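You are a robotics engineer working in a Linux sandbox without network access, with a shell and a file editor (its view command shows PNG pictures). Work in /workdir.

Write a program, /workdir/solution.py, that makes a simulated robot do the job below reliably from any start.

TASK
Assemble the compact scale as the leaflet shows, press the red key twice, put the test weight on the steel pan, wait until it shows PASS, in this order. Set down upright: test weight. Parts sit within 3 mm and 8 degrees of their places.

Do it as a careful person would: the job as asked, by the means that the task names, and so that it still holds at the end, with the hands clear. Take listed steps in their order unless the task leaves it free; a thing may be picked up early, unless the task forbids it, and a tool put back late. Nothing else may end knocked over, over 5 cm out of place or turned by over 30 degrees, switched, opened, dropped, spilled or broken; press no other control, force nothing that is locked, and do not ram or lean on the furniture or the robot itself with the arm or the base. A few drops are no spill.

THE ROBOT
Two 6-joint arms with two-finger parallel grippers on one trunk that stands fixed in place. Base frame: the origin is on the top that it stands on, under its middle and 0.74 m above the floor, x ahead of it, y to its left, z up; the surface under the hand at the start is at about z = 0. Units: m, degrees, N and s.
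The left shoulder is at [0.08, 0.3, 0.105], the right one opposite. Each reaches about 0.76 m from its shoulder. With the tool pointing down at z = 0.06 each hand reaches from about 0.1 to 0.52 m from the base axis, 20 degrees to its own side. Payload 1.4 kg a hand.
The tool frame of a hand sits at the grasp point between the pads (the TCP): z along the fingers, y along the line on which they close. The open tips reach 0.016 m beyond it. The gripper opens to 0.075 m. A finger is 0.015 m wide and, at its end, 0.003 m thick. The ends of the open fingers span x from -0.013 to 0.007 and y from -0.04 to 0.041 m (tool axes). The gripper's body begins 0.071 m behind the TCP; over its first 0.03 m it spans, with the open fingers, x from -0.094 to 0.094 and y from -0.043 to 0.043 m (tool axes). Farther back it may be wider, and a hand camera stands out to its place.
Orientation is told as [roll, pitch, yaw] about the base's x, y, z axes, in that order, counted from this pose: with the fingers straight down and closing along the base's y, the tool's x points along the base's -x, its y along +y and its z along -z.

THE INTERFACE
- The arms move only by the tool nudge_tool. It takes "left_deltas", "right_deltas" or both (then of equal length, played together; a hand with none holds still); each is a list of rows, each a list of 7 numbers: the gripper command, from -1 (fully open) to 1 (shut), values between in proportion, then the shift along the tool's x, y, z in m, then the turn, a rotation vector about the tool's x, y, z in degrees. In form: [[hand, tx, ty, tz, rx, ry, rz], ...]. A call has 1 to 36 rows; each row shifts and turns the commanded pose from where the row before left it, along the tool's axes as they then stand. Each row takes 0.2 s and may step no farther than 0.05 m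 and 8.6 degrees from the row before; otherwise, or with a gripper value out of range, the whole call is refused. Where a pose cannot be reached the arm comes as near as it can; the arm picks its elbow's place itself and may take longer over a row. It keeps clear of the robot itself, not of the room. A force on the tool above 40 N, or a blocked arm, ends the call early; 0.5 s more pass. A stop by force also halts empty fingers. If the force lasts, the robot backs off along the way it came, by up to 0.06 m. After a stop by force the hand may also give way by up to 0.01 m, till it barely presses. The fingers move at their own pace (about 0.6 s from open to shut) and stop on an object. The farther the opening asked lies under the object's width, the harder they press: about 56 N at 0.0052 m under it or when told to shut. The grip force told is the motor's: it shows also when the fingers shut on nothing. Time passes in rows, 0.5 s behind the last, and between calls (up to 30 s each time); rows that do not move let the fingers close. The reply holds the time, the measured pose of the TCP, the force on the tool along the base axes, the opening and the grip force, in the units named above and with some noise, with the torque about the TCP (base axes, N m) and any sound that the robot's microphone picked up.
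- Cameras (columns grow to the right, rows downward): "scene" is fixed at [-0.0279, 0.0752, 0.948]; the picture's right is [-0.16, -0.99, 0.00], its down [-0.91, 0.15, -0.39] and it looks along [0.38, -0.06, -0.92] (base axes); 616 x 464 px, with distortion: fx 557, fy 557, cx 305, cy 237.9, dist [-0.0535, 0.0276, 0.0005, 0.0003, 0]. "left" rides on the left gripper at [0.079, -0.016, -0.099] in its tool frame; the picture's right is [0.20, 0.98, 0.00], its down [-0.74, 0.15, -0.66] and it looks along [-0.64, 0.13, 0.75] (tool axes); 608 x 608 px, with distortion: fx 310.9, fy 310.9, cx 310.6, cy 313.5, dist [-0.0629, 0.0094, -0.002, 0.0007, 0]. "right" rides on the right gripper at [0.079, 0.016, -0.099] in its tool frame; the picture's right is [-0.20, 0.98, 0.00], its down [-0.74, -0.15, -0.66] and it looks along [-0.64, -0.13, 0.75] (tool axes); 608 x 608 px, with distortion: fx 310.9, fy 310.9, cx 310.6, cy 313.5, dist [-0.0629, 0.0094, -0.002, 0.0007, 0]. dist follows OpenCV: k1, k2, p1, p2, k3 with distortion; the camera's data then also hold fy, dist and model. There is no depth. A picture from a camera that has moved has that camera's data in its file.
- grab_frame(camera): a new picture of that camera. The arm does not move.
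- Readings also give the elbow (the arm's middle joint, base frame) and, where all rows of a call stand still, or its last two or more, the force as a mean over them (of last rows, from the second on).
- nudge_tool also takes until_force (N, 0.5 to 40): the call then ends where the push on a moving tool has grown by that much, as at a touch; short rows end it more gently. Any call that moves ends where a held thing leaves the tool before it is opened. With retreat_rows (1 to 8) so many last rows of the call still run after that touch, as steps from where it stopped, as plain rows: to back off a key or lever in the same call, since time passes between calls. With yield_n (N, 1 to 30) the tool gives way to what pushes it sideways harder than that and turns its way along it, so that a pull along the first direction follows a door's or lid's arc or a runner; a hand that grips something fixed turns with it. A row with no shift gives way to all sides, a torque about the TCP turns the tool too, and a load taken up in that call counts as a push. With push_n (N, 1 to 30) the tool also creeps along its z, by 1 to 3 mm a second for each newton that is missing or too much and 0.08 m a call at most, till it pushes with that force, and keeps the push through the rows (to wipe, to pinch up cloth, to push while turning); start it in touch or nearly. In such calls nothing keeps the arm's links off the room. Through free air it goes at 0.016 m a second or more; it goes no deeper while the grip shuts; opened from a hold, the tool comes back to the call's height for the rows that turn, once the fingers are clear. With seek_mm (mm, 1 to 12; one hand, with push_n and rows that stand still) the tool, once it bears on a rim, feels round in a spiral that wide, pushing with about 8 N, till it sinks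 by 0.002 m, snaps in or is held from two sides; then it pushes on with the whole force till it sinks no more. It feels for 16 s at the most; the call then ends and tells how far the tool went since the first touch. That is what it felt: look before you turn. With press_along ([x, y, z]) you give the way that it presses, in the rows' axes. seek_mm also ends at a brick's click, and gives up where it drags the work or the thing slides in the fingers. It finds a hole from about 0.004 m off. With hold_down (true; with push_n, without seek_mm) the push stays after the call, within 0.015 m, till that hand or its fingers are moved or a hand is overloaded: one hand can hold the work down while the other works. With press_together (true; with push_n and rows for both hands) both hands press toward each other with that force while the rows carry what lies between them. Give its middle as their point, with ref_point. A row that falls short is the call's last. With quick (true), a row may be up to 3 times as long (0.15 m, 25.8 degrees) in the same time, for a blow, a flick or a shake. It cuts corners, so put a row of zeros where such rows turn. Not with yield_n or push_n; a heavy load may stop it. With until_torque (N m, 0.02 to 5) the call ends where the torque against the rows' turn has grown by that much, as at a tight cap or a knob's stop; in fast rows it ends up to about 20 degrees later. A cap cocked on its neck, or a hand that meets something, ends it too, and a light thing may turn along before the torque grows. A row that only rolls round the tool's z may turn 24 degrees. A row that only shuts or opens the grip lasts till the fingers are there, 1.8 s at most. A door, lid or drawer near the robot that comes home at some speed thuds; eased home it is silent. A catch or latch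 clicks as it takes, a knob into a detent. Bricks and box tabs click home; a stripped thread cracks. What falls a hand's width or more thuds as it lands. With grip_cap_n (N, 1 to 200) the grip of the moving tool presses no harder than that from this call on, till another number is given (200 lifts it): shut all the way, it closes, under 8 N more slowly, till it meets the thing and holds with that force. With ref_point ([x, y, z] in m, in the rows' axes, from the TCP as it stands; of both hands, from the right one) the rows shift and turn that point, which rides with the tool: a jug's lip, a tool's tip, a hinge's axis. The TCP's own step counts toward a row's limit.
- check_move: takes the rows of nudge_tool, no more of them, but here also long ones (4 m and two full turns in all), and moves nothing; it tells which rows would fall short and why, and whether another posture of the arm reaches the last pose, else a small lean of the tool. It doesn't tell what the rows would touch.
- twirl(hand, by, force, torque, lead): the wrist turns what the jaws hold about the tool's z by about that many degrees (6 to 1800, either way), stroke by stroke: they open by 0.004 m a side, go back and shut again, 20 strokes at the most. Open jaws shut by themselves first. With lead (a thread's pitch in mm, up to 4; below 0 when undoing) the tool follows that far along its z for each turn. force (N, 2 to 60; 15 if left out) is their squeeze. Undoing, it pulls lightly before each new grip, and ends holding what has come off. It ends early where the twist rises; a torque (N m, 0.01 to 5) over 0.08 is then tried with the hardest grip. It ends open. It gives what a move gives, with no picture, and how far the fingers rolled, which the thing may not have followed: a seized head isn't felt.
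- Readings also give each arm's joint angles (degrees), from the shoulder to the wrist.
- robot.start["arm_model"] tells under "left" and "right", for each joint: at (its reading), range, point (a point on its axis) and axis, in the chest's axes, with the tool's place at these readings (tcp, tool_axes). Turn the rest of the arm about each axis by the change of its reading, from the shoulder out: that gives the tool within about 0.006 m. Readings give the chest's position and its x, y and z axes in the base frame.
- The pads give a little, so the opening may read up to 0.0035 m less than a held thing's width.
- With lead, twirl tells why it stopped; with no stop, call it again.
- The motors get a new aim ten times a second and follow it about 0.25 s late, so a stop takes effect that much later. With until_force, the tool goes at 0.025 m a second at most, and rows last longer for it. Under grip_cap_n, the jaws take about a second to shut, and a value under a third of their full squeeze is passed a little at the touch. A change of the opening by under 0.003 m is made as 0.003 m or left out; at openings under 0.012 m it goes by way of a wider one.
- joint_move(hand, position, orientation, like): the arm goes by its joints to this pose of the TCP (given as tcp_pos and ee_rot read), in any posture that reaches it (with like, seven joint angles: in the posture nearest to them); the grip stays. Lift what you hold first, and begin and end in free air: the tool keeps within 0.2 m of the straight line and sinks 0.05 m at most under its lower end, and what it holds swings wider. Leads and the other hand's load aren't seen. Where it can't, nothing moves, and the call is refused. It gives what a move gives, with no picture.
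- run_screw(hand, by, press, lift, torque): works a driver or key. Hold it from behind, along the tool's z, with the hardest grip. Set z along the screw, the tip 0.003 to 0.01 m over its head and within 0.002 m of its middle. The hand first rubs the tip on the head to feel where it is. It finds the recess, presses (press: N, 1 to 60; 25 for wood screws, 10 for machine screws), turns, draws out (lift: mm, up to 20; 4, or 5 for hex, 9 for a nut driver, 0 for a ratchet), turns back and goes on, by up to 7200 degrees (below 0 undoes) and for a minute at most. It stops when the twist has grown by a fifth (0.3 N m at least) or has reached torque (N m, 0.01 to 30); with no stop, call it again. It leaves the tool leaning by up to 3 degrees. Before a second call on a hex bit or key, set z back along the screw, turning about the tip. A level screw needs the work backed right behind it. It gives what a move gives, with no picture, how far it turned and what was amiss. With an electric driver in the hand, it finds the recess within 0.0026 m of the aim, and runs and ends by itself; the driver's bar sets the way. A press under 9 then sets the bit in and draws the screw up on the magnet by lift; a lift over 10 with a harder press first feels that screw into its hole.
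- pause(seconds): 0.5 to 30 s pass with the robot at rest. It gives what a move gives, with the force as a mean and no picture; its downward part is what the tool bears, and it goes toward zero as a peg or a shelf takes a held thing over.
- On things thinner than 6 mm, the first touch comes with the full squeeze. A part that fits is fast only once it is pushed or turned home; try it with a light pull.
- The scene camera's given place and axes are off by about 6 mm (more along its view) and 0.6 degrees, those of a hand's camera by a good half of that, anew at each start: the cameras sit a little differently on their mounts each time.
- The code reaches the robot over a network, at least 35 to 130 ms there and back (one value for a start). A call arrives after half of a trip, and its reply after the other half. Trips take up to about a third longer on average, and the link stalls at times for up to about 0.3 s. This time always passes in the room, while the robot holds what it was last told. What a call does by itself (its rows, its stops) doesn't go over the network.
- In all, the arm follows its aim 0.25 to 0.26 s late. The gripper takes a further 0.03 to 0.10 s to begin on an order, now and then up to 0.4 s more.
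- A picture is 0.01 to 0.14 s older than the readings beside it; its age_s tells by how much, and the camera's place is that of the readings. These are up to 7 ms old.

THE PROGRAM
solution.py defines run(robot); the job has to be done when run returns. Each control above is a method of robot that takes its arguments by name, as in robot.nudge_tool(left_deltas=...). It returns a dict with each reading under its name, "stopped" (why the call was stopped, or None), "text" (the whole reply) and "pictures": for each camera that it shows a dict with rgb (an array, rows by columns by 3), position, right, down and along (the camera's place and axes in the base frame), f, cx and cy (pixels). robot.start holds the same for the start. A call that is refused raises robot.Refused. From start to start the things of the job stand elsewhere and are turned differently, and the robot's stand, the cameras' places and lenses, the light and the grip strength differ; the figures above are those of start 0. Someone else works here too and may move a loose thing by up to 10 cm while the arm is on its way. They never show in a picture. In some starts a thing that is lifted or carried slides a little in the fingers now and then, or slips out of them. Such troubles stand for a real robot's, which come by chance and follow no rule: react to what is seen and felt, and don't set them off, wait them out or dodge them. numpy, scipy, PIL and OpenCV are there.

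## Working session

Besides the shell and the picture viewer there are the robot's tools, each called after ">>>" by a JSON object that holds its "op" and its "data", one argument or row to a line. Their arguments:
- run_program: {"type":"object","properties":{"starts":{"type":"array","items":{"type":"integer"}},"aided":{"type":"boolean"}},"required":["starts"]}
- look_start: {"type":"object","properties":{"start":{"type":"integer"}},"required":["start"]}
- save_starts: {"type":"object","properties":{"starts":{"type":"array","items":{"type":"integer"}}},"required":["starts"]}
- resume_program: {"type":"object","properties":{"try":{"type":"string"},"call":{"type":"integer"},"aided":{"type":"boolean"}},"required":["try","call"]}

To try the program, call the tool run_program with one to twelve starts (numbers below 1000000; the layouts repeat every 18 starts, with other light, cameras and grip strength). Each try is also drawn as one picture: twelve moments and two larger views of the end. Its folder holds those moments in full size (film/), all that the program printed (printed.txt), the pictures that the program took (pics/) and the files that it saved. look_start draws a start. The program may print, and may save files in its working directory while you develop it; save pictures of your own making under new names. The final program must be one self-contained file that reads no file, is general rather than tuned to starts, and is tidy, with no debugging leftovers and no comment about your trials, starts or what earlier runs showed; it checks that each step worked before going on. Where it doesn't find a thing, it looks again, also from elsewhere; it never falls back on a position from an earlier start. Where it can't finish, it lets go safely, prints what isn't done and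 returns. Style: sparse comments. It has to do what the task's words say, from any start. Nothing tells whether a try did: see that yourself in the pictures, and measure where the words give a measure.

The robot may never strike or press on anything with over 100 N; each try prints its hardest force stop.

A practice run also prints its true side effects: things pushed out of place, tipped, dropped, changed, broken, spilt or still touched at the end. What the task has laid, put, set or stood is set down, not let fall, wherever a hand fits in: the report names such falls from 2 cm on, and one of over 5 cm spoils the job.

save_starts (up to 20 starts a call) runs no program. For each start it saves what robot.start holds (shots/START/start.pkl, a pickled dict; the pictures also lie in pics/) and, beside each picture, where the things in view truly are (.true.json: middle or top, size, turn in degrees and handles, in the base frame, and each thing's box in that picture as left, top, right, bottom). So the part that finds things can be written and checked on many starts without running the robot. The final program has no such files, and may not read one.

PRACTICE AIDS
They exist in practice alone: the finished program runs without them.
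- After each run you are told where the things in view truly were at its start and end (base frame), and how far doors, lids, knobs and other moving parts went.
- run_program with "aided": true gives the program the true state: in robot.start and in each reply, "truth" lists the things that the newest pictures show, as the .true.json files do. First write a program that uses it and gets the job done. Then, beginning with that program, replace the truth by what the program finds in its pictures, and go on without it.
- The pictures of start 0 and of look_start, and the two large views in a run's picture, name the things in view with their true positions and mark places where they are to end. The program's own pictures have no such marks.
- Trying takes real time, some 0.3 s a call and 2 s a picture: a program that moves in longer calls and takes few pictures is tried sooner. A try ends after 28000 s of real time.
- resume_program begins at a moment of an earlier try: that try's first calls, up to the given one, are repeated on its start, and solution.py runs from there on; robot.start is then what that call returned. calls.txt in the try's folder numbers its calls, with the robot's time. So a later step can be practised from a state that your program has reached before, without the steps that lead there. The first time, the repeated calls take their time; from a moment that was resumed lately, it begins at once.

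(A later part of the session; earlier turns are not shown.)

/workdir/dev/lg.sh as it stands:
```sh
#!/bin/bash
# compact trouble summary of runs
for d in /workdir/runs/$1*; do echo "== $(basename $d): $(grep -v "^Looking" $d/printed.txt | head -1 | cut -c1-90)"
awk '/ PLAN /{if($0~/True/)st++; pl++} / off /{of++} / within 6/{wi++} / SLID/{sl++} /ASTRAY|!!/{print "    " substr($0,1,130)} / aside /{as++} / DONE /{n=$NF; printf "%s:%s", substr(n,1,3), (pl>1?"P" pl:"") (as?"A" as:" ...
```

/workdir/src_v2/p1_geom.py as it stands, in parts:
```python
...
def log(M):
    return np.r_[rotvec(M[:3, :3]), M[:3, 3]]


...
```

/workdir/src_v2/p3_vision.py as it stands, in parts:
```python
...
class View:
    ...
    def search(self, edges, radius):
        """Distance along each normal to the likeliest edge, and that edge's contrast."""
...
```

```bash
cd /workdir/runs; bash ../dev/lg.sh 026; sed -n '/DONE pan support/,$p' 026_start9/log.txt | grep -v align | cut -c1-170; echo; sed -n '/DONE bubble/,$p' 026_start12/log.txt | grep -v align | cut -c1-170; grep "found dust" 026_start12/log.txt; for s in 2 11; do sed -n '/PLAN test w/,$p' 026_start$s/log.txt | cut -c1-170; done
```

```text
== 026_start11: The scale is assembled and shows PASS.
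bat: bat:     c129 v35 ASTRAY the pan support is not where it was
cov:o7w4 lev: sea: gua: sup:o3w2 pan: wei:  | rest P0 A0 o0 w0 S0
== 026_start12: Stopped: there is no way to take the dust seal. Not done: fit the dust seal; fit the pan g
bat: bat: cov: lev:  | rest P3 A0 o0 w0 S0
== 026_start13: The scale is assembled and shows PASS.
bat: bat: cov: lev: sea: gua:o3 sup: pan: wei:  | rest P0 A0 o0 w0 S0
== 026_start14: The scale is assembled and shows PASS.
bat:o3w2 bat:P2A1 cov:o8w4 lev: sea: gua: sup: pan: wei:o3  | rest P0 A0 o0 w0 S0
== 026_start2: The scale is assembled and shows PASS.
bat:P2A1o17w4 bat: cov:o5w4 lev:     c358 v96 ASTRAY the dust seal is not where it was
sea:P2A1o5 gua: sup:o4w2 pan: wei:  | rest P0 A0 o0 w0 S0
== 026_start9: Stopped: there is no way to take the steel pan. Not done: fit the steel pan; press the red
bat: bat:o3 cov:w2 lev: sea: gua: sup:w2     c344 v89 !! nudge_tool stopped in row 8 (right hand): the held thing left the tool; the commanded pose is now the measured one []
    c345 v89 ASTRAY the steel pan has slipped from the hand
 | rest P1 A0 o0 w0 S0
c323 v84 DONE pan support
c331 v86 inspect steel pan 0.98 328 [0.7 -0.6 -0.2] err[0.8 -0.5 -0.7] tilt 0
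c331 v86 PLAN steel pan right 1.42 False 0.05 [-4.0 0.0 45.5] [0.3 -0.0 -1.0]
c337 v87 hover True 0.99 138 [-0.1 0.0 0.3] [0.5 0.6 0.3]
c338 v87 down [-0.1 0.1 -0.1 0.6 0.1 0.9]
c339 v87 shut 48.30 49.00 23.40
c342 v89 held True 0.91 0.97 99 [-0.1 -0.1 -0.1 -0.2 0.0 0.1] 48.30 err[0.1 -0.5 -0.2] tilt 0
c344 v89 !! nudge_tool stopped in row 8 (right hand): the held thing left the tool; the commanded pose is now the measured one []
c344 v89 SAYS ['stopped in row 8 (right hand): the held thing left the tool; the commanded pose is now the measured one'] ['stopped in row 8 (right hand)']
c345 v89 ASTRAY the steel pan has slipped from the hand
c387 v101 found steel pan 0.84 err[44.2 69.3 16.4] tilt 45
c387 v101 found test weight 0.67 err[-0.2 -0.4 -1.7] tilt 0

c199 v50 DONE bubble level
c205 v52 inspect dust seal 0.91 226 [0.2 -0.1 -0.3] err[0.2 0.2 -0.4] tilt 37
c205 v52 PLAN dust seal left 1.93 False 0.03 [-4.0 0.0 30.0] [0.3 -0.0 -0.9]
c207 v52 PLAN dust seal left 2.02 False 0.03 [-4.0 0.0 30.0] [0.2 -0.0 -1.0]
c209 v52 PLAN dust seal left 3.48 False 0.03 [-4.0 0.0 30.0] [0.1 -0.3 -0.9]
c63 v19 found dust seal 0.95 err[0.0 0.3 -0.1] tilt 37
c583 v156 PLAN test weight right 0.13 False 0.04 [-4.0 0.0 55.5] [0.0 0.1 -1.0]
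c588 v156    align [0.3 -0.4 2.5] [-0.2 -0.4 -0.3]
c589 v157 hover True 0.46 79 [0.2 -0.6 -0.2] [0.9 -0.1 2.5]
c590 v157    align [-0.2 0.7 -0.6] [0.2 -0.1 0.1]
c590 v157 down [0.0 0.2 -0.1 0.5 -0.4 0.7]
c591 v157 shut 37.20 38.00 55.80
c594 v159 held True 1.00 0.54 72 [-0.1 0.2 0.0 0.2 0.1 -0.2] 37.20 err[-1.6 -1.5 -2.7] tilt 2
c598 v159    align [-0.4 -0.8 -0.4] [-0.2 0.2 0.2]
c599 v160 held True 0.94 0.70 95 [0.1 0.6 0.0 -0.0 0.1 -0.1] 37.20 err[-0.1 -0.9 -0.5] tilt 0
c599 v160 off [-1.1 0.1 2.0] [-0.2 -0.1 -0.0]
c601 v161 held True 0.95 0.71 95 [0.0 0.5 0.0 0.0 0.1 -0.2] 37.20 err[0.1 -0.8 -0.0] tilt 0
c601 v161 within 6.50 [0.1 -1.8 0.5] [0.1 0.3 0.0] [-0.7 0.3 -4.4] 
c602 v161 push 2 [0.3 -2.9 -1.4] [-0.5 0.3 0.0] [-1.0 0.0 1.9] 
c604 v162 held True 0.94 0.72 97 [0.1 0.6 0.0 -0.0 0.1 -0.1] 37.20 err[-0.6 -0.5 -0.1] tilt 0
c604 v162 within 4.00 [0.4 -2.5 -0.6] [-0.2 0.2 0.0] [-0.2 0.0 -0.2] 
c612 v164 SEATED test weight 0.68 [0.3 -1.9 0.5] [-0.4 0.1 0.0] 0.69 [0.4 -2.3 0.7] err[-0.7 0.1 1.0] tilt 0
c612 v164 DONE test weight
c615 v165 display PASS PASS
c443 v119 PLAN test weight right 0.41 False 0.04 [-4.0 0.0 55.5] [0.1 0.2 -1.0]
c449 v119    align [-0.2 -0.7 -0.6] [-0.3 0.2 -0.1]
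c450 v120 hover True 0.47 82 [-0.2 -0.2 0.0] [1.3 -1.3 -0.3]
c451 v120    align [-0.0 -0.2 -1.3] [0.1 0.5 0.1]
c451 v120 down [0.5 -0.2 0.1 -0.5 0.1 1.2]
c452 v120 shut 37.50 38.00 55.80
c455 v122 held True 0.96 0.52 74 [-0.0 -0.1 -0.0 -0.3 -0.0 0.2] 37.50 err[-0.7 -0.7 -2.3] tilt 2
c459 v122    align [0.1 -0.9 -0.0] [-0.3 -0.2 0.0]
c460 v123 held True 0.95 0.73 103 [-0.4 1.9 -0.1 -0.2 0.1 1.0] 37.50 err[-0.2 0.5 1.2] tilt 2
c460 v123 off [-0.2 -0.5 3.7] [-2.1 -0.3 0.0]
c461 v123    align [-0.2 -1.2 -0.2] [-0.4 -0.2 0.1]
c462 v124 held True 0.95 0.75 105 [-0.4 1.9 -0.1 -0.3 -0.0 1.0] 37.50 err[-0.7 0.4 0.9] tilt 0
c462 v124 off [0.3 -0.6 0.4] [-0.3 -0.1 0.0]
c464 v125 held True 0.95 0.71 102 [-0.3 2.0 -0.1 -0.3 0.0 0.8] 37.50 err[-0.7 -0.0 0.7] tilt 1
c464 v125 within 6.50 [1.3 -0.0 3.2] [0.1 -0.2 -0.0] [0.5 0.4 -3.9] 
c465 v125 push 2 [0.6 -2.1 -0.1] [-0.7 0.1 0.0] [-1.3 -1.2 0.5] 
c467 v126 held True 0.93 0.72 104 [-0.3 1.9 -0.1 -0.3 0.0 0.7] 37.50 err[0.0 -0.2 1.2] tilt 0
c467 v126 within 4.00 [1.0 -1.2 0.7] [-0.6 0.5 0.0] [3.9 1.4 2.0] 
c475 v128 SEATED test weight 0.65 [0.8 -1.3 0.2] [-0.4 0.1 0.0] 0.71 [0.9 -1.6 0.6] err[-0.2 0.7 0.7] tilt 0
c475 v128 DONE test weight
c478 v129 display PASS PASS
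```

View /workdir/runs/026_start9/film.png

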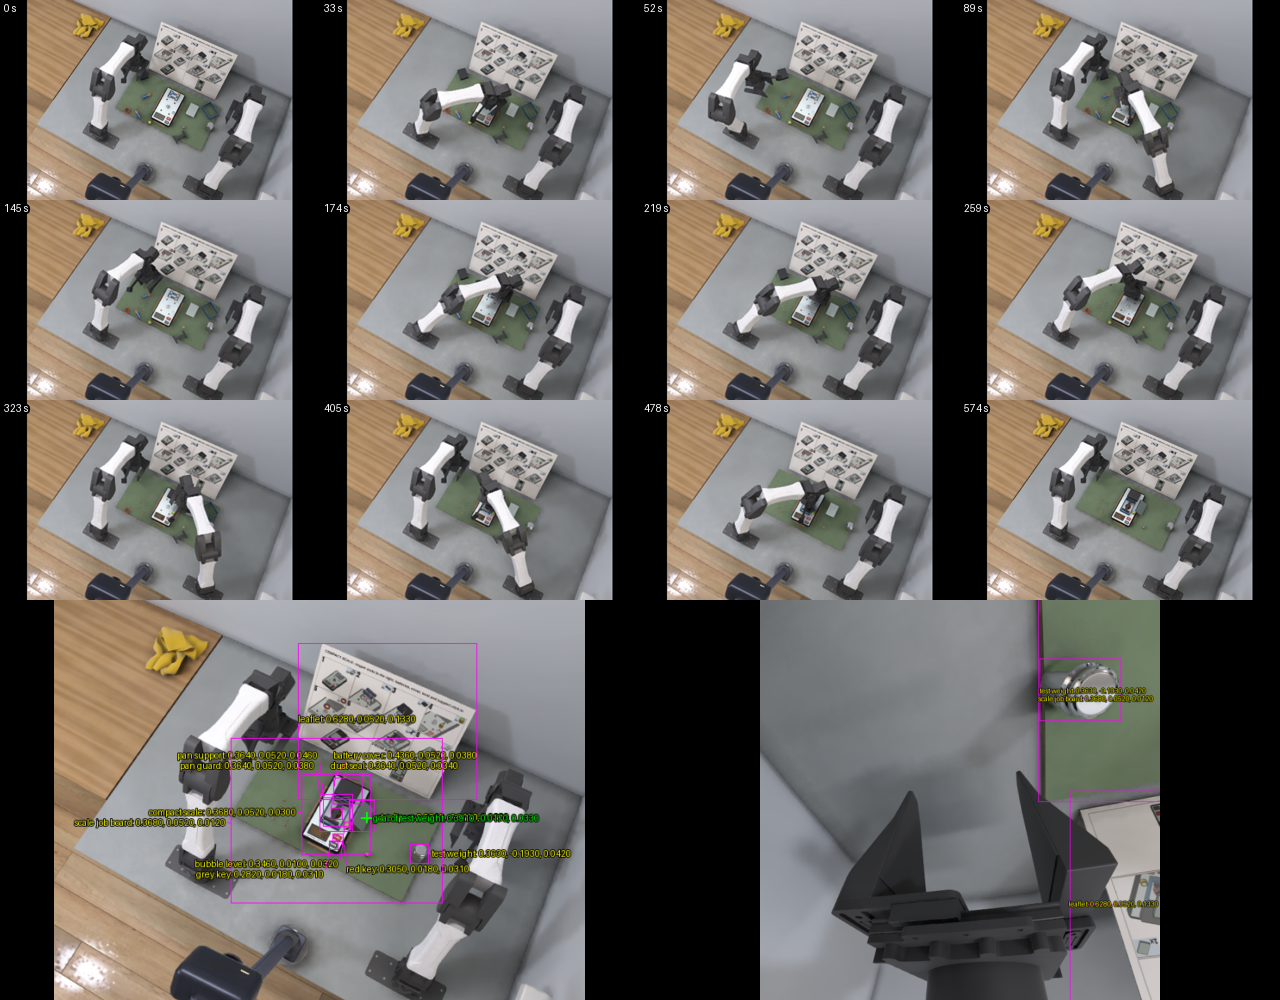

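```bash
cd /workdir/runs; f() { sed -n "/$2/,/$3/p" $1/log.txt | grep -v "align\|inspect" | sed -e 's/ held True [0-9.]* / H /' | cut -d' ' -f2- | cut -c1-125; }; f 026_start11 "PLAN battery cover" "DONE battery cover"; echo; f 026_start14 "PLAN battery cover" "DONE battery cover" | grep -v " H "; echo;  f 026_start2 "PLAN battery cover" "DONE battery cover" | grep -v " H "
```

```text
v47 PLAN battery cover left 3.58 False 0.05 [68.0 0.0 30.0] [0.4 0.0 -0.9]
v48 hover True 0.99 134 [-0.1 -0.1 0.1] [0.5 1.8 -1.8]
v48 down [0.0 -0.1 0.0 -0.2 0.5 -0.4]
v48 shut 48.50 49.00 33.30
v50 H 0.98 107 [0.0 0.1 -0.0 0.0 -0.0 0.0] 48.50 err[-0.4 1.1 0.1] tilt 0
v51 H 0.81 88 [0.0 0.8 -0.1 -0.1 -0.0 -0.4] 48.50 err[0.3 1.7 0.1] tilt 0
v51 off [0.3 -0.3 -2.0] [-0.2 -0.1 0.5]
v52 H 0.64 69 [-0.0 0.1 0.1 0.1 -0.0 -0.2] 48.50 err[-0.4 1.1 0.7] tilt 1
v52 within 6.50 [0.6 0.1 11.5] [0.1 -0.8 -0.1] [-2.6 3.8 2.7] 
v53 H 0.78 84 [-0.1 0.1 0.0 0.1 0.0 -0.2] 48.50 err[0.3 1.3 0.1] tilt 0
v53 off [-0.7 -1.7 -1.0] [0.0 0.1 -0.2]
v54 H 0.64 70 [0.1 0.4 -0.0 -0.0 0.0 -0.3] 48.50 err[0.1 1.2 0.7] tilt 0
v54 off [-0.9 0.2 -3.4] [-0.2 0.4 -0.1]
v55 H 0.65 70 [0.1 0.1 0.1 0.1 -0.0 -0.2] 48.50 err[-0.3 1.1 0.9] tilt 1
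v55 within 6.50 [-0.3 0.1 11.7] [-0.5 -0.3 0.1] [2.0 -0.7 4.0] 
v56 H 0.71 78 [0.0 0.5 -0.0 -0.1 0.0 -0.3] 48.50 err[-0.3 1.0 0.1] tilt 0
v56 off [-0.3 -1.8 -1.0] [-0.3 0.1 -0.2]
v57 H 0.83 91 [0.0 1.2 -0.1 -0.2 0.1 -0.7] 48.50 err[-0.4 1.0 -0.1] tilt 0
v57 off [-1.4 0.2 -2.3] [-0.7 0.2 0.0]
v58 H 0.64 69 [0.0 0.1 0.0 0.1 0.0 -0.3] 48.50 err[0.3 1.1 0.9] tilt 1
v58 within 6.50 [0.3 0.3 11.8] [0.7 -0.1 0.1] [2.1 -0.5 4.1] 
v59 H 0.82 90 [0.1 1.5 -0.0 -0.3 0.1 -0.9] 48.50 err[0.4 1.8 -0.1] tilt 0
v59 off [-1.6 -1.4 -1.3] [-1.4 0.0 -0.1]
v60 H 0.81 88 [0.1 1.2 -0.1 -0.3 0.1 -0.8] 48.50 err[-0.2 1.2 0.2] tilt 2
v60 off [-0.2 1.0 -2.0] [0.5 0.1 0.1]
v61 H 0.77 85 [0.1 0.7 -0.1 -0.2 0.1 -0.5] 48.50 err[0.2 1.8 0.7] tilt 1
v61 within 6.50 [0.2 -0.4 1.5] [0.4 -0.0 -0.1] [-0.6 -0.2 0.1] 
v61 push 5 [-0.3 0.6 -0.1] [0.7 0.1 -0.2] [-0.1 0.0 3.5] 
v61 push 8 [-0.0 1.3 -1.8] [0.9 0.1 -0.2] [0.2 -0.1 6.5] 
v61 push 12 [-0.4 1.9 -3.0] [1.0 0.1 -0.3] [0.8 0.2 12.0] 
v61 push 16 [-1.0 2.8 -4.7] [1.2 0.2 -0.3] [-2.3 1.6 15.9] 
v61 push 21 [-1.5 2.7 -7.0] [1.4 0.5 -0.4] [0.8 -1.2 19.9] snap
v61 DONE battery cover

v45 PLAN battery cover left 5.54 False 0.05 [68.0 0.0 30.0] [0.2 0.5 -0.8]
v46 hover True 0.97 143 [-0.3 -0.8 0.7] [0.4 1.4 -1.3]
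v46 down [-0.2 -0.1 0.1 -1.0 -0.1 -0.3]
v46 shut 48.40 49.00 35.60
v49 off [-1.1 1.5 -2.9] [-1.6 0.0 0.2]
v50 off [0.6 0.1 0.3] [1.7 0.3 -0.1]
v51   wide 0.47 0.33
v51 within 6.50 [-0.0 -1.5 13.2] [-0.6 -0.7 0.0] [2.5 -1.8 4.1] 
v52 off [1.0 1.2 -3.5] [-0.5 0.0 0.4]
v53 off [1.2 -1.4 -0.7] [1.3 0.3 0.0]
v54 off [-1.2 -1.1 0.9] [0.0 0.2 -0.0]
v55 off [0.9 1.1 0.3] [-0.0 0.2 0.2]
v56   wide 0.50 0.32
v56 within 6.50 [1.4 -0.4 12.2] [-0.5 -0.6 0.5] [2.6 -0.4 3.1] 
v57 off [-1.0 -0.6 0.7] [0.1 0.0 -0.3]
v58 within 6.50 [-0.4 -1.4 13.9] [-0.9 -0.4 0.1] [2.6 -1.5 4.8] 
v59 off [0.4 -0.4 -0.9] [0.1 -0.2 0.1]
v60   wide 0.48 0.45
v60 held False 0.57 0.48 51 [0.1 -0.2 0.3 0.1 0.1 0.6] 48.40 err[-1.4 -0.6 0.0] tilt 0
v60 within 6.50 [-0.4 -1.8 5.9] [-0.4 0.1 -0.1] [-5.1 4.7 -1.4] 
v60 push 5 [-0.4 0.1 -0.8] [0.3 0.4 0.1] [-1.7 0.8 2.9] 
v60 push 8 [0.1 0.3 -2.2] [0.6 0.5 -0.0] [0.8 -0.1 9.4] 
v60 push 12 [0.0 1.0 -3.5] [0.8 0.5 0.1] [4.0 -3.8 13.4] 
v60 push 16 [-0.8 2.1 -5.7] [1.6 1.1 -0.1] [-5.0 0.6 14.8] snap
v60 DONE battery cover

v61 PLAN battery cover left 3.43 False 0.05 [68.0 0.0 30.0] [0.4 0.1 -0.9]
v62 hover True 1.00 150 [0.4 0.3 -0.3] [0.5 -0.3 1.7]
v62 down [0.1 -0.4 -0.0 0.5 0.6 0.2]
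v62 shut 48.60 49.00 34.00
v65 off [-1.6 -0.6 0.3] [-0.0 0.2 0.0]
v66 off [0.4 -0.9 -1.9] [-1.7 0.1 -0.1]
v67 within 6.50 [0.6 -1.0 11.6] [0.8 -0.6 0.2] [1.4 -0.1 4.8] 
v68 off [-0.4 -0.1 -1.6] [-0.2 0.0 -0.1]
v69 within 6.50 [-0.5 0.9 6.7] [-0.5 -0.4 -0.0] [0.8 -0.4 0.4] 
v70 off [0.6 -1.0 -0.7] [-0.3 -0.1 -0.1]
v71 within 6.50 [-0.4 0.8 11.6] [-0.3 -0.7 0.0] [0.7 -0.8 3.5] 
v72 off [0.5 -0.5 -2.2] [-0.0 0.1 -0.0]
v73 within 6.50 [0.5 -0.5 0.6] [-0.2 -0.2 -0.1] [-4.1 3.6 -1.4] 
v73 push 5 [-0.6 0.5 -0.8] [0.1 0.1 -0.2] [-1.6 1.8 2.3] 
v73 push 8 [-1.0 0.2 -2.0] [0.3 0.2 -0.1] [-1.1 0.7 6.7] 
v73 push 12 [-1.2 0.2 -3.0] [0.5 0.5 -0.2] [-0.8 0.5 11.5] 
v73 push 16 [-1.7 0.6 -5.2] [0.6 0.6 -0.2] [-1.4 1.5 14.8] snap
v73 DONE battery cover
```

```bash
cd /workdir/runs; sed -n "/PLAN battery/,/aside/p" 026_start2/log.txt | head -100 | grep -v "inspect" | sed -e 's/ held True [0-9.]* / H /' | cut -d' ' -f2- | cut -c1-125 | head -64
```

```text
v21 PLAN battery right 2.09 False 0.01 [79.5 -0.4 37.0] [0.0 0.0 -1.0]
v21    align [-0.3 0.0 -0.7] [-0.4 0.3 0.2]
v22 hover True 0.88 79 [-0.2 -0.1 0.0] [0.0 -0.5 -0.5]
v22    align [1.1 0.3 -0.7] [0.1 -0.2 -0.1]
v22 down [-0.2 -0.1 0.1 -0.7 0.9 0.8]
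v22 shut 12.90 14.00 32.40
v24 H 0.88 37 [0.0 0.1 -0.0 -0.1 0.1 0.1] 12.90 err[-0.8 -0.3 1.6] tilt 1
v24    align [-0.4 0.4 -0.8] [0.2 -0.1 -0.0]
v25 H 0.67 33 [0.0 1.4 -0.1 -0.2 0.1 -1.2] 12.90 err[-0.1 -0.2 1.2] tilt 8
v25 off [-1.6 0.2 -3.4] [1.4 -0.0 0.2]
v25    align [-1.3 1.0 -1.4] [0.1 0.5 0.2]
v25    align [-1.1 -1.4 -2.6] [-0.3 0.2 -0.1]
v25    align [-0.7 -0.7 -0.4] [-0.3 0.3 -0.1]
v26 H 0.72 34 [0.0 1.0 0.1 -0.2 0.1 -1.1] 12.90 err[0.0 -0.2 1.0] tilt 8
v26 off [-0.5 -2.8 -0.5] [-0.8 0.0 -0.2]
v26    align [0.7 -0.0 0.5] [-0.1 0.2 -0.0]
v27 H 0.80 36 [0.0 1.1 0.1 -0.2 0.0 -0.9] 12.90 err[0.3 -0.2 0.9] tilt 8
v27 off [-0.2 -0.8 0.3] [-0.1 0.0 0.0]
v28 H 0.54 22 [-0.0 -1.9 0.0 0.2 0.0 1.6] 12.90 err[-0.4 0.3 2.6] tilt 11
v28 within 6.50 [-0.9 -0.3 12.6] [-2.8 0.0 -0.3] [2.1 2.8 4.3] 
v28    align [-1.0 -0.6 -1.5] [-0.1 0.4 -0.2]
v29   wide 0.49 0.11
v29 H 0.49 20 [-0.0 -1.7 -0.0 0.2 -0.1 1.7] 12.90 err[-0.1 0.1 3.0] tilt 8
v29 off [-1.6 -1.5 -2.5] [0.0 -0.0 -0.3]
v29    align [0.2 0.6 1.3] [0.4 -0.2 0.0]
v30 H 0.54 22 [-0.0 -1.9 -0.0 0.2 -0.1 1.6] 12.90 err[-0.0 0.7 2.5] tilt 9
v30 off [-0.5 0.1 0.9] [0.1 -0.0 0.1]
v31   wide 0.32 0.19
v31 H 0.32 12 [-0.0 -0.8 0.0 0.3 -0.0 3.9] 12.90 err[-0.6 0.2 -2.4] tilt 9
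v31 within 6.50 [-1.1 -0.4 12.6] [1.0 -0.0 0.4] [1.1 2.5 4.2] 
v31    align [-0.7 0.3 1.7] [0.1 0.0 -0.0]
v32   wide 0.29 0.21
v32 H 0.29 11 [-0.0 -1.1 0.0 0.2 0.0 3.9] 12.90 err[-0.1 -1.2 -2.9] tilt 14
v32 off [-0.7 -1.6 0.6] [0.0 -0.0 -0.1]
v32    align [-0.9 -0.4 -2.0] [-0.0 0.2 0.1]
v33   wide 0.26 0.14
v33 H 0.26 10 [-0.0 -1.0 0.0 0.2 -0.0 3.9] 12.90 err[-1.8 -0.5 -3.3] tilt 14
v33 off [-1.4 -1.9 -2.8] [-0.2 0.0 -0.0]
v33    align [-0.9 -0.0 -0.9] [0.0 0.0 0.0]
v34   wide 0.30 0.17
v34 H 0.30 11 [-0.0 -0.8 0.0 0.2 -0.0 3.9] 12.90 err[-0.5 0.3 4.5] tilt 14
v34 off [-1.0 -1.1 -1.1] [-0.0 0.0 0.1]
v34    align [0.8 -0.2 2.2] [0.0 -0.2 0.0]
v35   wide 0.32 0.09
v35 H 0.32 12 [-0.0 -1.1 -0.0 0.2 -0.1 3.8] 12.90 err[-0.7 -0.2 -0.0] tilt 14
v35 off [-0.2 -0.6 1.5] [-0.4 0.0 0.0]
v36   wide 0.26 0.20
v36 H 0.26 10 [-0.0 -1.2 0.0 0.3 0.0 4.2] 12.90 err[-0.8 0.9 -1.7] tilt 14
v36 within 6.50 [-0.3 -0.6 11.9] [0.2 -0.0 0.1] [1.5 1.6 5.8] 
v36    align [0.2 -0.2 0.8] [-0.3 0.0 -0.0]
v37   wide 0.30 0.11
v37 H 0.30 11 [-0.0 -1.4 -0.1 0.3 -0.2 3.9] 12.90 err[-0.9 2.7 -0.7] tilt 15
v37 off [-0.2 -1.2 -0.3] [-0.3 0.0 0.0]
v37    align [0.3 -0.1 1.6] [-0.1 -0.0 0.1]
v38   wide 0.14 0.21
v38 H 0.14 6 [0.0 0.1 0.0 0.0 0.1 0.6] 12.90 err[0.4 0.6 0.7] tilt 15
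v38 off [-0.6 -0.9 0.3] [-0.1 0.0 0.1]
v38    align [0.2 -0.2 -0.6] [-0.0 0.1 0.1]
v39   wide 0.29 0.23
v39 H 0.29 11 [-0.0 -1.4 -0.1 0.3 -0.2 3.9] 12.90 err[-1.2 -0.0 -3.1] tilt 15
v39 off [-0.6 -0.9 -0.7] [-0.1 0.0 0.1]
v39    align [-0.1 -0.2 -1.1] [0.0 0.0 0.1]
v40   wide 0.30 0.24
v40 H 0.30 11 [-0.0 -1.3 -0.1 0.3 -0.2 4.0] 12.90 err[-1.0 -0.2 -4.1] tilt 15
```

```bash
cd /workdir/dev; cat > land.py <<'E'
import re,glob,sys,numpy as np
np.set_printoptions(suppress=True,linewidth=200,precision=1)
R={}
for f in sorted(glob.glob('/workdir/runs/02[2-9]*/log.txt')+glob.glob('/workdir/runs/03*/log.txt')):
    k=None; n=0
    for l in open(f):
        if ' PLAN ' in l: k=re.search(r'PLAN (.*) (left|right)',l).group(1); n=0; side=l.split(k)[1].split()[0]
        v=[np.array(list(map(float,a.split()))) for a in re.findall(r'\[([-0-9. ]+)\]',l)]
        if ' held ' in l: err=v[1] if len(v)>1 else np.zeros(3); known='held True' in l
        if ' off ' in l: off=v[0]
        if ' within 6.5' in l:
            n+=1; R.setdefault(k,[]).append((f.split('/')[-2],n,off,v[0],v[1],err,side))
for k,L in R.items():
    ok=np.array([r[3][2]<6.5 for r in L]); first=np.array([r[1]==1 for r in L])
    print(k,'n',len(L),'ok',ok.sum(),'first',ok[first].sum(),'/',first.sum())
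    if k in sys.argv[1:]:
        for r in sorted(L,key=lambda r:(r[3][2]<6.5,r[0])):
            if r[1]<=3: print('  ',r[0][:3],r[0][9:],r[6][0],r[1],'off',r[2][:2],'at',r[3],'turn',r[4],'true',(r[3]-r[5])[:2])
E
python3 land.py battery | cut -c1-130
```

```text
battery n 52 ok 40 first 38 / 44
   023 0 r 1 off [0.8 0.2] at [ 1.4  2.  12.1] turn [ 0.7 -0.   0. ] true [0.5 3.4]
   023 0 r 2 off [0.7 1.1] at [ 1.3  1.5 11. ] turn [ 0.3 -0.  -0.4] true [ 0.5 -3.7]
   023 0 r 3 off [0.6 0.4] at [ 0.8  0.5 10.8] turn [ 0. -0. -0.] true [-0.5 -4.5]
   023 1 l 1 off [-0.1 -0.3] at [-2.1  3.7 14.1] turn [-6.6 -0.   0. ] true [ 0.5 -2.6]
   023 6 r 1 off [-0.2 -0.3] at [1.2 0.9 9.1] turn [11.8  0.  -0.1] true [1.5 2.4]
   024 1 l 1 off [-0.6 -1. ] at [ 0.3 -0.9 13.5] turn [-2.1 -0.  -0.3] true [ 0.5 -1.6]
   026 14 r 1 off [-0.6 -0.3] at [ 1.1 -1.5 13.5] turn [-1.   0.  -0.3] true [ 1.5 -1.6]
   026 2 r 1 off [-0.2 -0.8] at [-0.9 -0.3 12.6] turn [-2.8  0.  -0.3] true [-0.5 -0.6]
   026 2 r 2 off [-0.5  0.1] at [-1.1 -0.4 12.6] turn [ 1.  -0.   0.4] true [-0.5 -0.6]
   026 2 r 3 off [-0.2 -0.6] at [-0.3 -0.6 11.9] turn [ 0.2 -0.   0.1] true [ 0.5 -1.5]
   022 3 l 1 off [0.2 1.1] at [ 0.5 -0.4  5. ] turn [-0.2 -0.   0. ] true [0.5 0.4]
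   022 3 l 1 off [-0.   0.6] at [ 0.6 -1.6  2.8] turn [-0.3  0.   0.2] true [0.5 0.4]
   023 0 r 1 off [ 1.2 -0.3] at [ 1.  -0.1  4.4] turn [ 1.2 -0.  -0. ] true [0.5 0.4]
   023 0 r 1 off [ 1.2 -0.6] at [1.7 0.4 4.8] turn [ 0.5  0.  -0. ] true [1.5 0.4]
   023 1 l 1 off [-0.6  0.1] at [-0.1  0.4  5. ] turn [-0.2 -0.  -0.1] true [0.5 0.4]
   023 5 l 1 off [ 0.  -0.6] at [0.3 0.4 4.6] turn [ 0.4 -0.   0.4] true [0.5 0.4]
   023 5 l 1 off [0.1 1. ] at [0.1 0.9 5.2] turn [ 0.1 -0.  -0.2] true [0.5 0.4]
   023 6 l 1 off [-0.9 -0.2] at [ 1.  -0.7  4.3] turn [0.1 0.  0. ] true [0.5 0.4]
   024 1 l 1 off [-0.5  1.3] at [-0.4  0.1  5.2] turn [ 0.1 -0.  -0. ] true [-0.5  0.4]
   024 1 l 2 off [-0.4  0.3] at [-0.3  0.9  5.8] turn [0.3 0.  0.1] true [-0.5  0.4]
   024 4 l 1 off [-0.7 -0.1] at [-0.  -0.   4.9] turn [-0.4  0.   0.3] true [0.5 0.4]
   024 4 l 1 off [ 1.  -0.5] at [ 0.8 -0.6  4. ] turn [ 0.2  0.  -0.1] true [0.5 0.4]
   024 5 l 1 off [-0.7  1.1] at [-0.6  0.3  4.8] turn [-0.  -0.  -0.2] true [-0.5  0.4]
   024 5 l 1 off [-0.3  0.7] at [0.5 0.3 5.2] turn [0.4 0.  0.1] true [ 0.5 -0.6]
   024 6 r 1 off [ 1.3 -0.3] at [0.8 0.6 4. ] turn [ 0.1 -0.  -0. ] true [0.5 0.4]
   024 6 l 1 off [ 0.2 -0.5] at [0.2 0.2 5.2] turn [0.2 0.  0.1] true [ 0.5 -0.6]
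   025 1 l 1 off [-0.8  0.1] at [-0.7  1.1  5.6] turn [ 0.2 -0.  -0.1] true [-0.5  0.4]
   025 1 l 1 off [-1.2  0.2] at [-0.   0.9  5.7] turn [0.1 0.  0. ] true [ 0.5 -0.6]
   025 10 l 1 off [ 0.3 -0.2] at [0.2 0.1 6.2] turn [-0.  -0.  -0.2] true [0.5 0.4]
   025 10 l 1 off [0.4 1.2] at [0.5 0.4 4.9] turn [-0.2 -0.  -0.4] true [0.5 0.4]
   025 4 l 1 off [-0.5  0.6] at [0.1 0.1 4.9] turn [-0.1 -0.  -0.1] true [0.5 0.4]
   025 4 l 1 off [ 1.1 -0.3] at [ 0.3 -0.4  3.5] turn [-0.1 -0.  -0.1] true [0.5 0.4]
   025 6 r 1 off [1.2 0.5] at [0.5 0.5 4.3] turn [0.  0.  0.2] true [0.5 0.4]
   025 6 l 1 off [-0.1  0.7] at [0.2 0.2 4.8] turn [ 0.4 -0.  -0.3] true [0.5 0.4]
   025 7 r 1 off [ 1.  -0.1] at [0.8 1.  4.1] turn [-0.7  0.   0.1] true [0.5 0.4]
   025 7 l 1 off [ 0.2 -0.6] at [0.5 1.1 5.7] turn [-0.1 -0.   0.3] true [0.5 0.4]
   025 8 l 1 off [-0.6  1.1] at [-0.1  1.4  5.5] turn [-0.  0.  0.] true [0.5 0.4]
   025 8 l 1 off [-0.6  0.4] at [0.5 0.7 5.5] turn [ 0.3 -0.   0.2] true [0.5 0.4]
   026 11 r 1 off [-0.8  0.3] at [0.2 0.4 4.6] turn [0.  0.  0.4] true [0.5 0.4]
   026 11 l 1 off [-1.4 -0.1] at [-0.1  1.   5.1] turn [-0.3  0.   0.2] true [-0.5  0.4]
   026 12 l 1 off [-0.4  0.2] at [-0.2  0.7  5. ] turn [-0.1  0.   0.2] true [0.5 0.4]
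   026 12 r 1 off [ 0.4 -0.4] at [-0.   0.3  5.1] turn [-0.1 -0.  -0.1] true [0.5 0.4]
   026 13 l 1 off [-1.2 -0. ] at [-0.2  0.1  4.7] turn [0.2 0.  0. ] true [-0.5  0.4]
   026 13 l 1 off [-1.3  0. ] at [-0.   0.1  4.3] turn [ 0.  -0.  -0.1] true [-0.5  0.4]
   026 14 r 2 off [ 0.3 -0.3] at [0.5 0.7 5.3] turn [ 0.1 -0.   0.2] true [0.5 0.4]
   026 14 r 1 off [ 0.8 -0.2] at [0.4 0.7 6.1] turn [ 0.3 -0.   0.2] true [0.5 0.4]
   026 2 r 1 off [-0.9 -0.8] at [-0.4 -0.1  6.1] turn [-0.1  0.   0.2] true [0.5 0.4]
   026 2 l 1 off [-0.4 -0.8] at [-0.   0.4  5.4] turn [-0.1  0.  -0. ] true [-0.5  0.4]
   026 9 l 1 off [ 0.3 -0.7] at [0.1 0.4 5.4] turn [-0.3  0.   0.2] true [0.5 0.4]
   026 9 l 1 off [-0.5  0.4] at [ 0.3 -0.1  5. ] turn [ 1.5 -0.   0.2] true [0.5 0.4]
battery cover n 29 ok 17 first 11 / 17
bubble level n 14 ok 14 first 14 / 14
pan guard n 11 ok 11 first 11 / 11
pan support n 15 ok 11 first 7 / 11
steel pan n 16 ok 16 first 11 / 11
test weight n 11 ok 11 first 11 / 11
dust seal n 18 ok 14 first 10 / 11
```

```bash
cd /workdir && ls && wc -l src/*.py && cat build.py && cat src/p1_geom.py src/p2_kin.py
```

```text
build.py
dev
pics
runs
shots
solution.py
src
src_v1
src_v2
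start0
v
  111 src/p1_geom.py
   67 src/p2_kin.py
  206 src/p3_vision.py
  164 src/p4_models.py
  206 src/p5_arm.py
  100 src/p6_terrain.py
  178 src/p7_find.py
   70 src/p8_plan.py
  496 src/p9_job.py
 1598 total
import glob,sys,re
s=''.join(open(f).read().rstrip('\n')+'\n' if i==0 else '\n\n'+open(f).read().strip('\n')+'\n' for i,f in enumerate(sorted(glob.glob('/workdir/src/p*.py'))))
if 'final' in sys.argv:
    s=''.join(l for l in s.splitlines(True) if '#dbg' not in l)
else:
    s+='\n\n'+open('/workdir/dev/dbg.py').read()
    for a in sys.argv[1:]: s+='\n\n'+open(a).read()
compile(s,'solution.py','exec')
open('/workdir/solution.py','w').write(s); print(len(s.splitlines()),'lines')
import copy
import itertools
from collections import namedtuple
from functools import partial

import cv2
import numpy as np
from scipy.spatial.transform import Rotation

MM = 1e-3
DEG = np.pi / 180
X, Y, Z = np.eye(3)
DOWN = np.diag([-1.0, 1.0, -1.0])
SIDES = ("left", "right")


class Failed(Exception):
    """A step did not work."""


# ---------------------------------------------------------------- geometry

def rot(vector):
    return cv2.Rodrigues(np.asarray(vector, float))[0]


def rotvec(R):
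    return Rotation.from_matrix(R).as_rotvec()


def pose(R=np.eye(3), t=(0, 0, 0)):
    M = np.eye(4)
    M[:3, :3], M[:3, 3] = R, t
    return M


def shift(t):
    return pose(t=t)


def turn(vector):
    return pose(rot(vector))


def inv(M):
    return pose(M[:3, :3].T, -M[:3, :3].T @ M[:3, 3])


def move(M, points):
    return np.asarray(points) @ M[:3, :3].T + M[:3, 3]


def exp(d):
    return pose(rot(d[:3]), d[3:])


def log(M):
    return np.r_[rotvec(M[:3, :3]), M[:3, 3]]


def adjoint(M):
    """Takes a twist [turn, shift] from the frame M to its parent."""
    R = M[:3, :3]
    return np.block([[R, np.zeros((3, 3))], [np.cross(M[:3, 3], R.T).T, R]])


def spread(degrees, millimetres):
    """Covariance of a twist."""
    return np.diag(np.r_[np.ones(3) * degrees * DEG, np.ones(3) * millimetres * MM] ** 2)


def unit(v):
    return v / (np.linalg.norm(v, axis=-1, keepdims=True) + 1e-12)


def norm(v):
    return np.linalg.norm(v, axis=-1)


def wrap(angle):
    return (angle + np.pi) % (2 * np.pi) - np.pi


def aligning(a, b):
    """The smallest rotation that takes direction a to direction b."""
    axis = np.cross(a, b)
    return rot(unit(axis) * np.arctan2(norm(axis), a @ b))


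def rectangle(x, y, a, b, r=0.0):
    signs = [(1, 1), (-1, 1), (-1, -1), (1, -1)]
    arc = np.linspace(0, np.pi / 2, 5 if r else 1)
    return np.array([[x + sx * (a - r) + r * np.cos(t + k * np.pi / 2),
                      y + sy * (b - r) + r * np.sin(t + k * np.pi / 2)]
                     for k, (sx, sy) in enumerate(signs) for t in arc])


def circle(r, n=36):
    t = np.arange(n) * 2 * np.pi / n
    return r * np.c_[np.cos(t), np.sin(t)]


def solid(outline, *heights):
    """Corners in metres of a prism that is given in millimetres."""
    return np.vstack([np.c_[outline, np.full(len(outline), z)] for z in heights]) * MM


def lathe(*profile):
    """Corners of a round solid; its profile is pairs of radius and height in millimetres."""
    return np.vstack([solid(circle(r), z) for r, z in profile])

# ---------------------------------------------------------------- kinematics

class Chain:
    """Closed-form kinematics of one arm. Joint angles are in radians."""

    def __init__(self, model, chest):
        used = [0, 1, 3, 4, 5, 6]
        self.low, self.high = np.array(model["range"])[used].T * DEG
        self.home = np.array(model["at"])[used] * DEG
        self.points = np.array(model["point"])[used] + chest
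        self.axes = unit(np.array(model["axis"])[used])
        self.tool = pose(Rotation.from_matrix(np.array(model["tool_axes"]).T).as_matrix(), model["tcp"] + chest)
        straight = self.home * [0, 1, 1, 1, 0, 0] + [0, 0, 0, 0, np.pi / 2, 0]
        self.tool, self.points, self.axes = self.frames(straight)
        self.home = straight
        self.signs = np.sign([self.axes[0, 2], self.axes[4, 0], self.axes[5, 2]])
        wrist = self.points[5] + self.axes[5] * ((self.points[4] - self.points[5]) @ self.axes[5])
        self.wrist = move(inv(self.tool), wrist)
        flat = (np.vstack([self.points[:4], wrist]) @ [1, 0, 1j])
        self.shoulder = flat[1] - flat[0].real
        self.links = np.diff(flat[1:])
        self.pitch = np.arctan2(-self.tool[0, 2], -self.tool[2, 2])

    def frames(self, q):
        M, points, axes = np.eye(4), [], []
        for point, axis, angle in zip(self.points, self.axes, q - self.home):
            points.append(move(M, point))
            axes.append(M[:3, :3] @ axis)
            R = rot(axis * angle)
            M = M @ pose(R, point - R @ point)
        return M @ self.tool, np.array(points), np.array(axes)

    def forward(self, q):
        return self.frames(q)[0]

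    def jacobian(self, q):
        """Turn and shift of the tool in base axes for each joint."""
        M, points, axes = self.frames(q)
        return np.vstack([axes.T, np.cross(axes, M[:3, 3] - points).T])

    def solve(self, M):
        """Joint angles for one pose or an array of poses; NaN beyond reach."""
        R = M[..., :3, :3]
        wrist = M[..., :3, 3] + R @ self.wrist
        ground = (wrist - self.points[0]) @ [1, 1j, 0]
        heading = np.angle(ground)
        level = (R[..., 0, :] + 1j * R[..., 1, :]) * np.exp(-1j * heading)[..., None]
        pitch = np.arctan2(-level[..., 2].real, -R[..., 2, 2])
        side = np.arcsin(np.clip(level[..., 2].imag, -1, 1))
        ahead = level.real * np.cos(pitch)[..., None] - R[..., 2, :] * np.sin(pitch)[..., None]
        roll = np.arctan2(-ahead[..., 1], -ahead[..., 0])
        total = pitch - self.pitch
        upper, fore, last = self.links
        reach = np.abs(ground) + 1j * wrist[..., 2] - self.shoulder - last * np.exp(-1j * total)
        cosine = (np.abs(reach) ** 2 - abs(upper) ** 2 - abs(fore) ** 2) / (2 * abs(upper) * abs(fore))
        bend = np.arccos(np.where(np.abs(cosine) < 1, cosine, np.nan))
        second = bend + np.angle(fore / upper)
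        first = np.angle((upper + fore * np.exp(-1j * second)) * np.conj(reach))
        change = [heading * self.signs[0], first, second, total - first - second,
                  side * self.signs[1], roll * self.signs[2]]
        return self.home + np.stack(change, -1)

    def margin(self, q):
        """Distance to the nearest joint limit."""
        return np.nan_to_num(np.minimum(q - self.low, self.high - q).min(-1), nan=-1.0)
```

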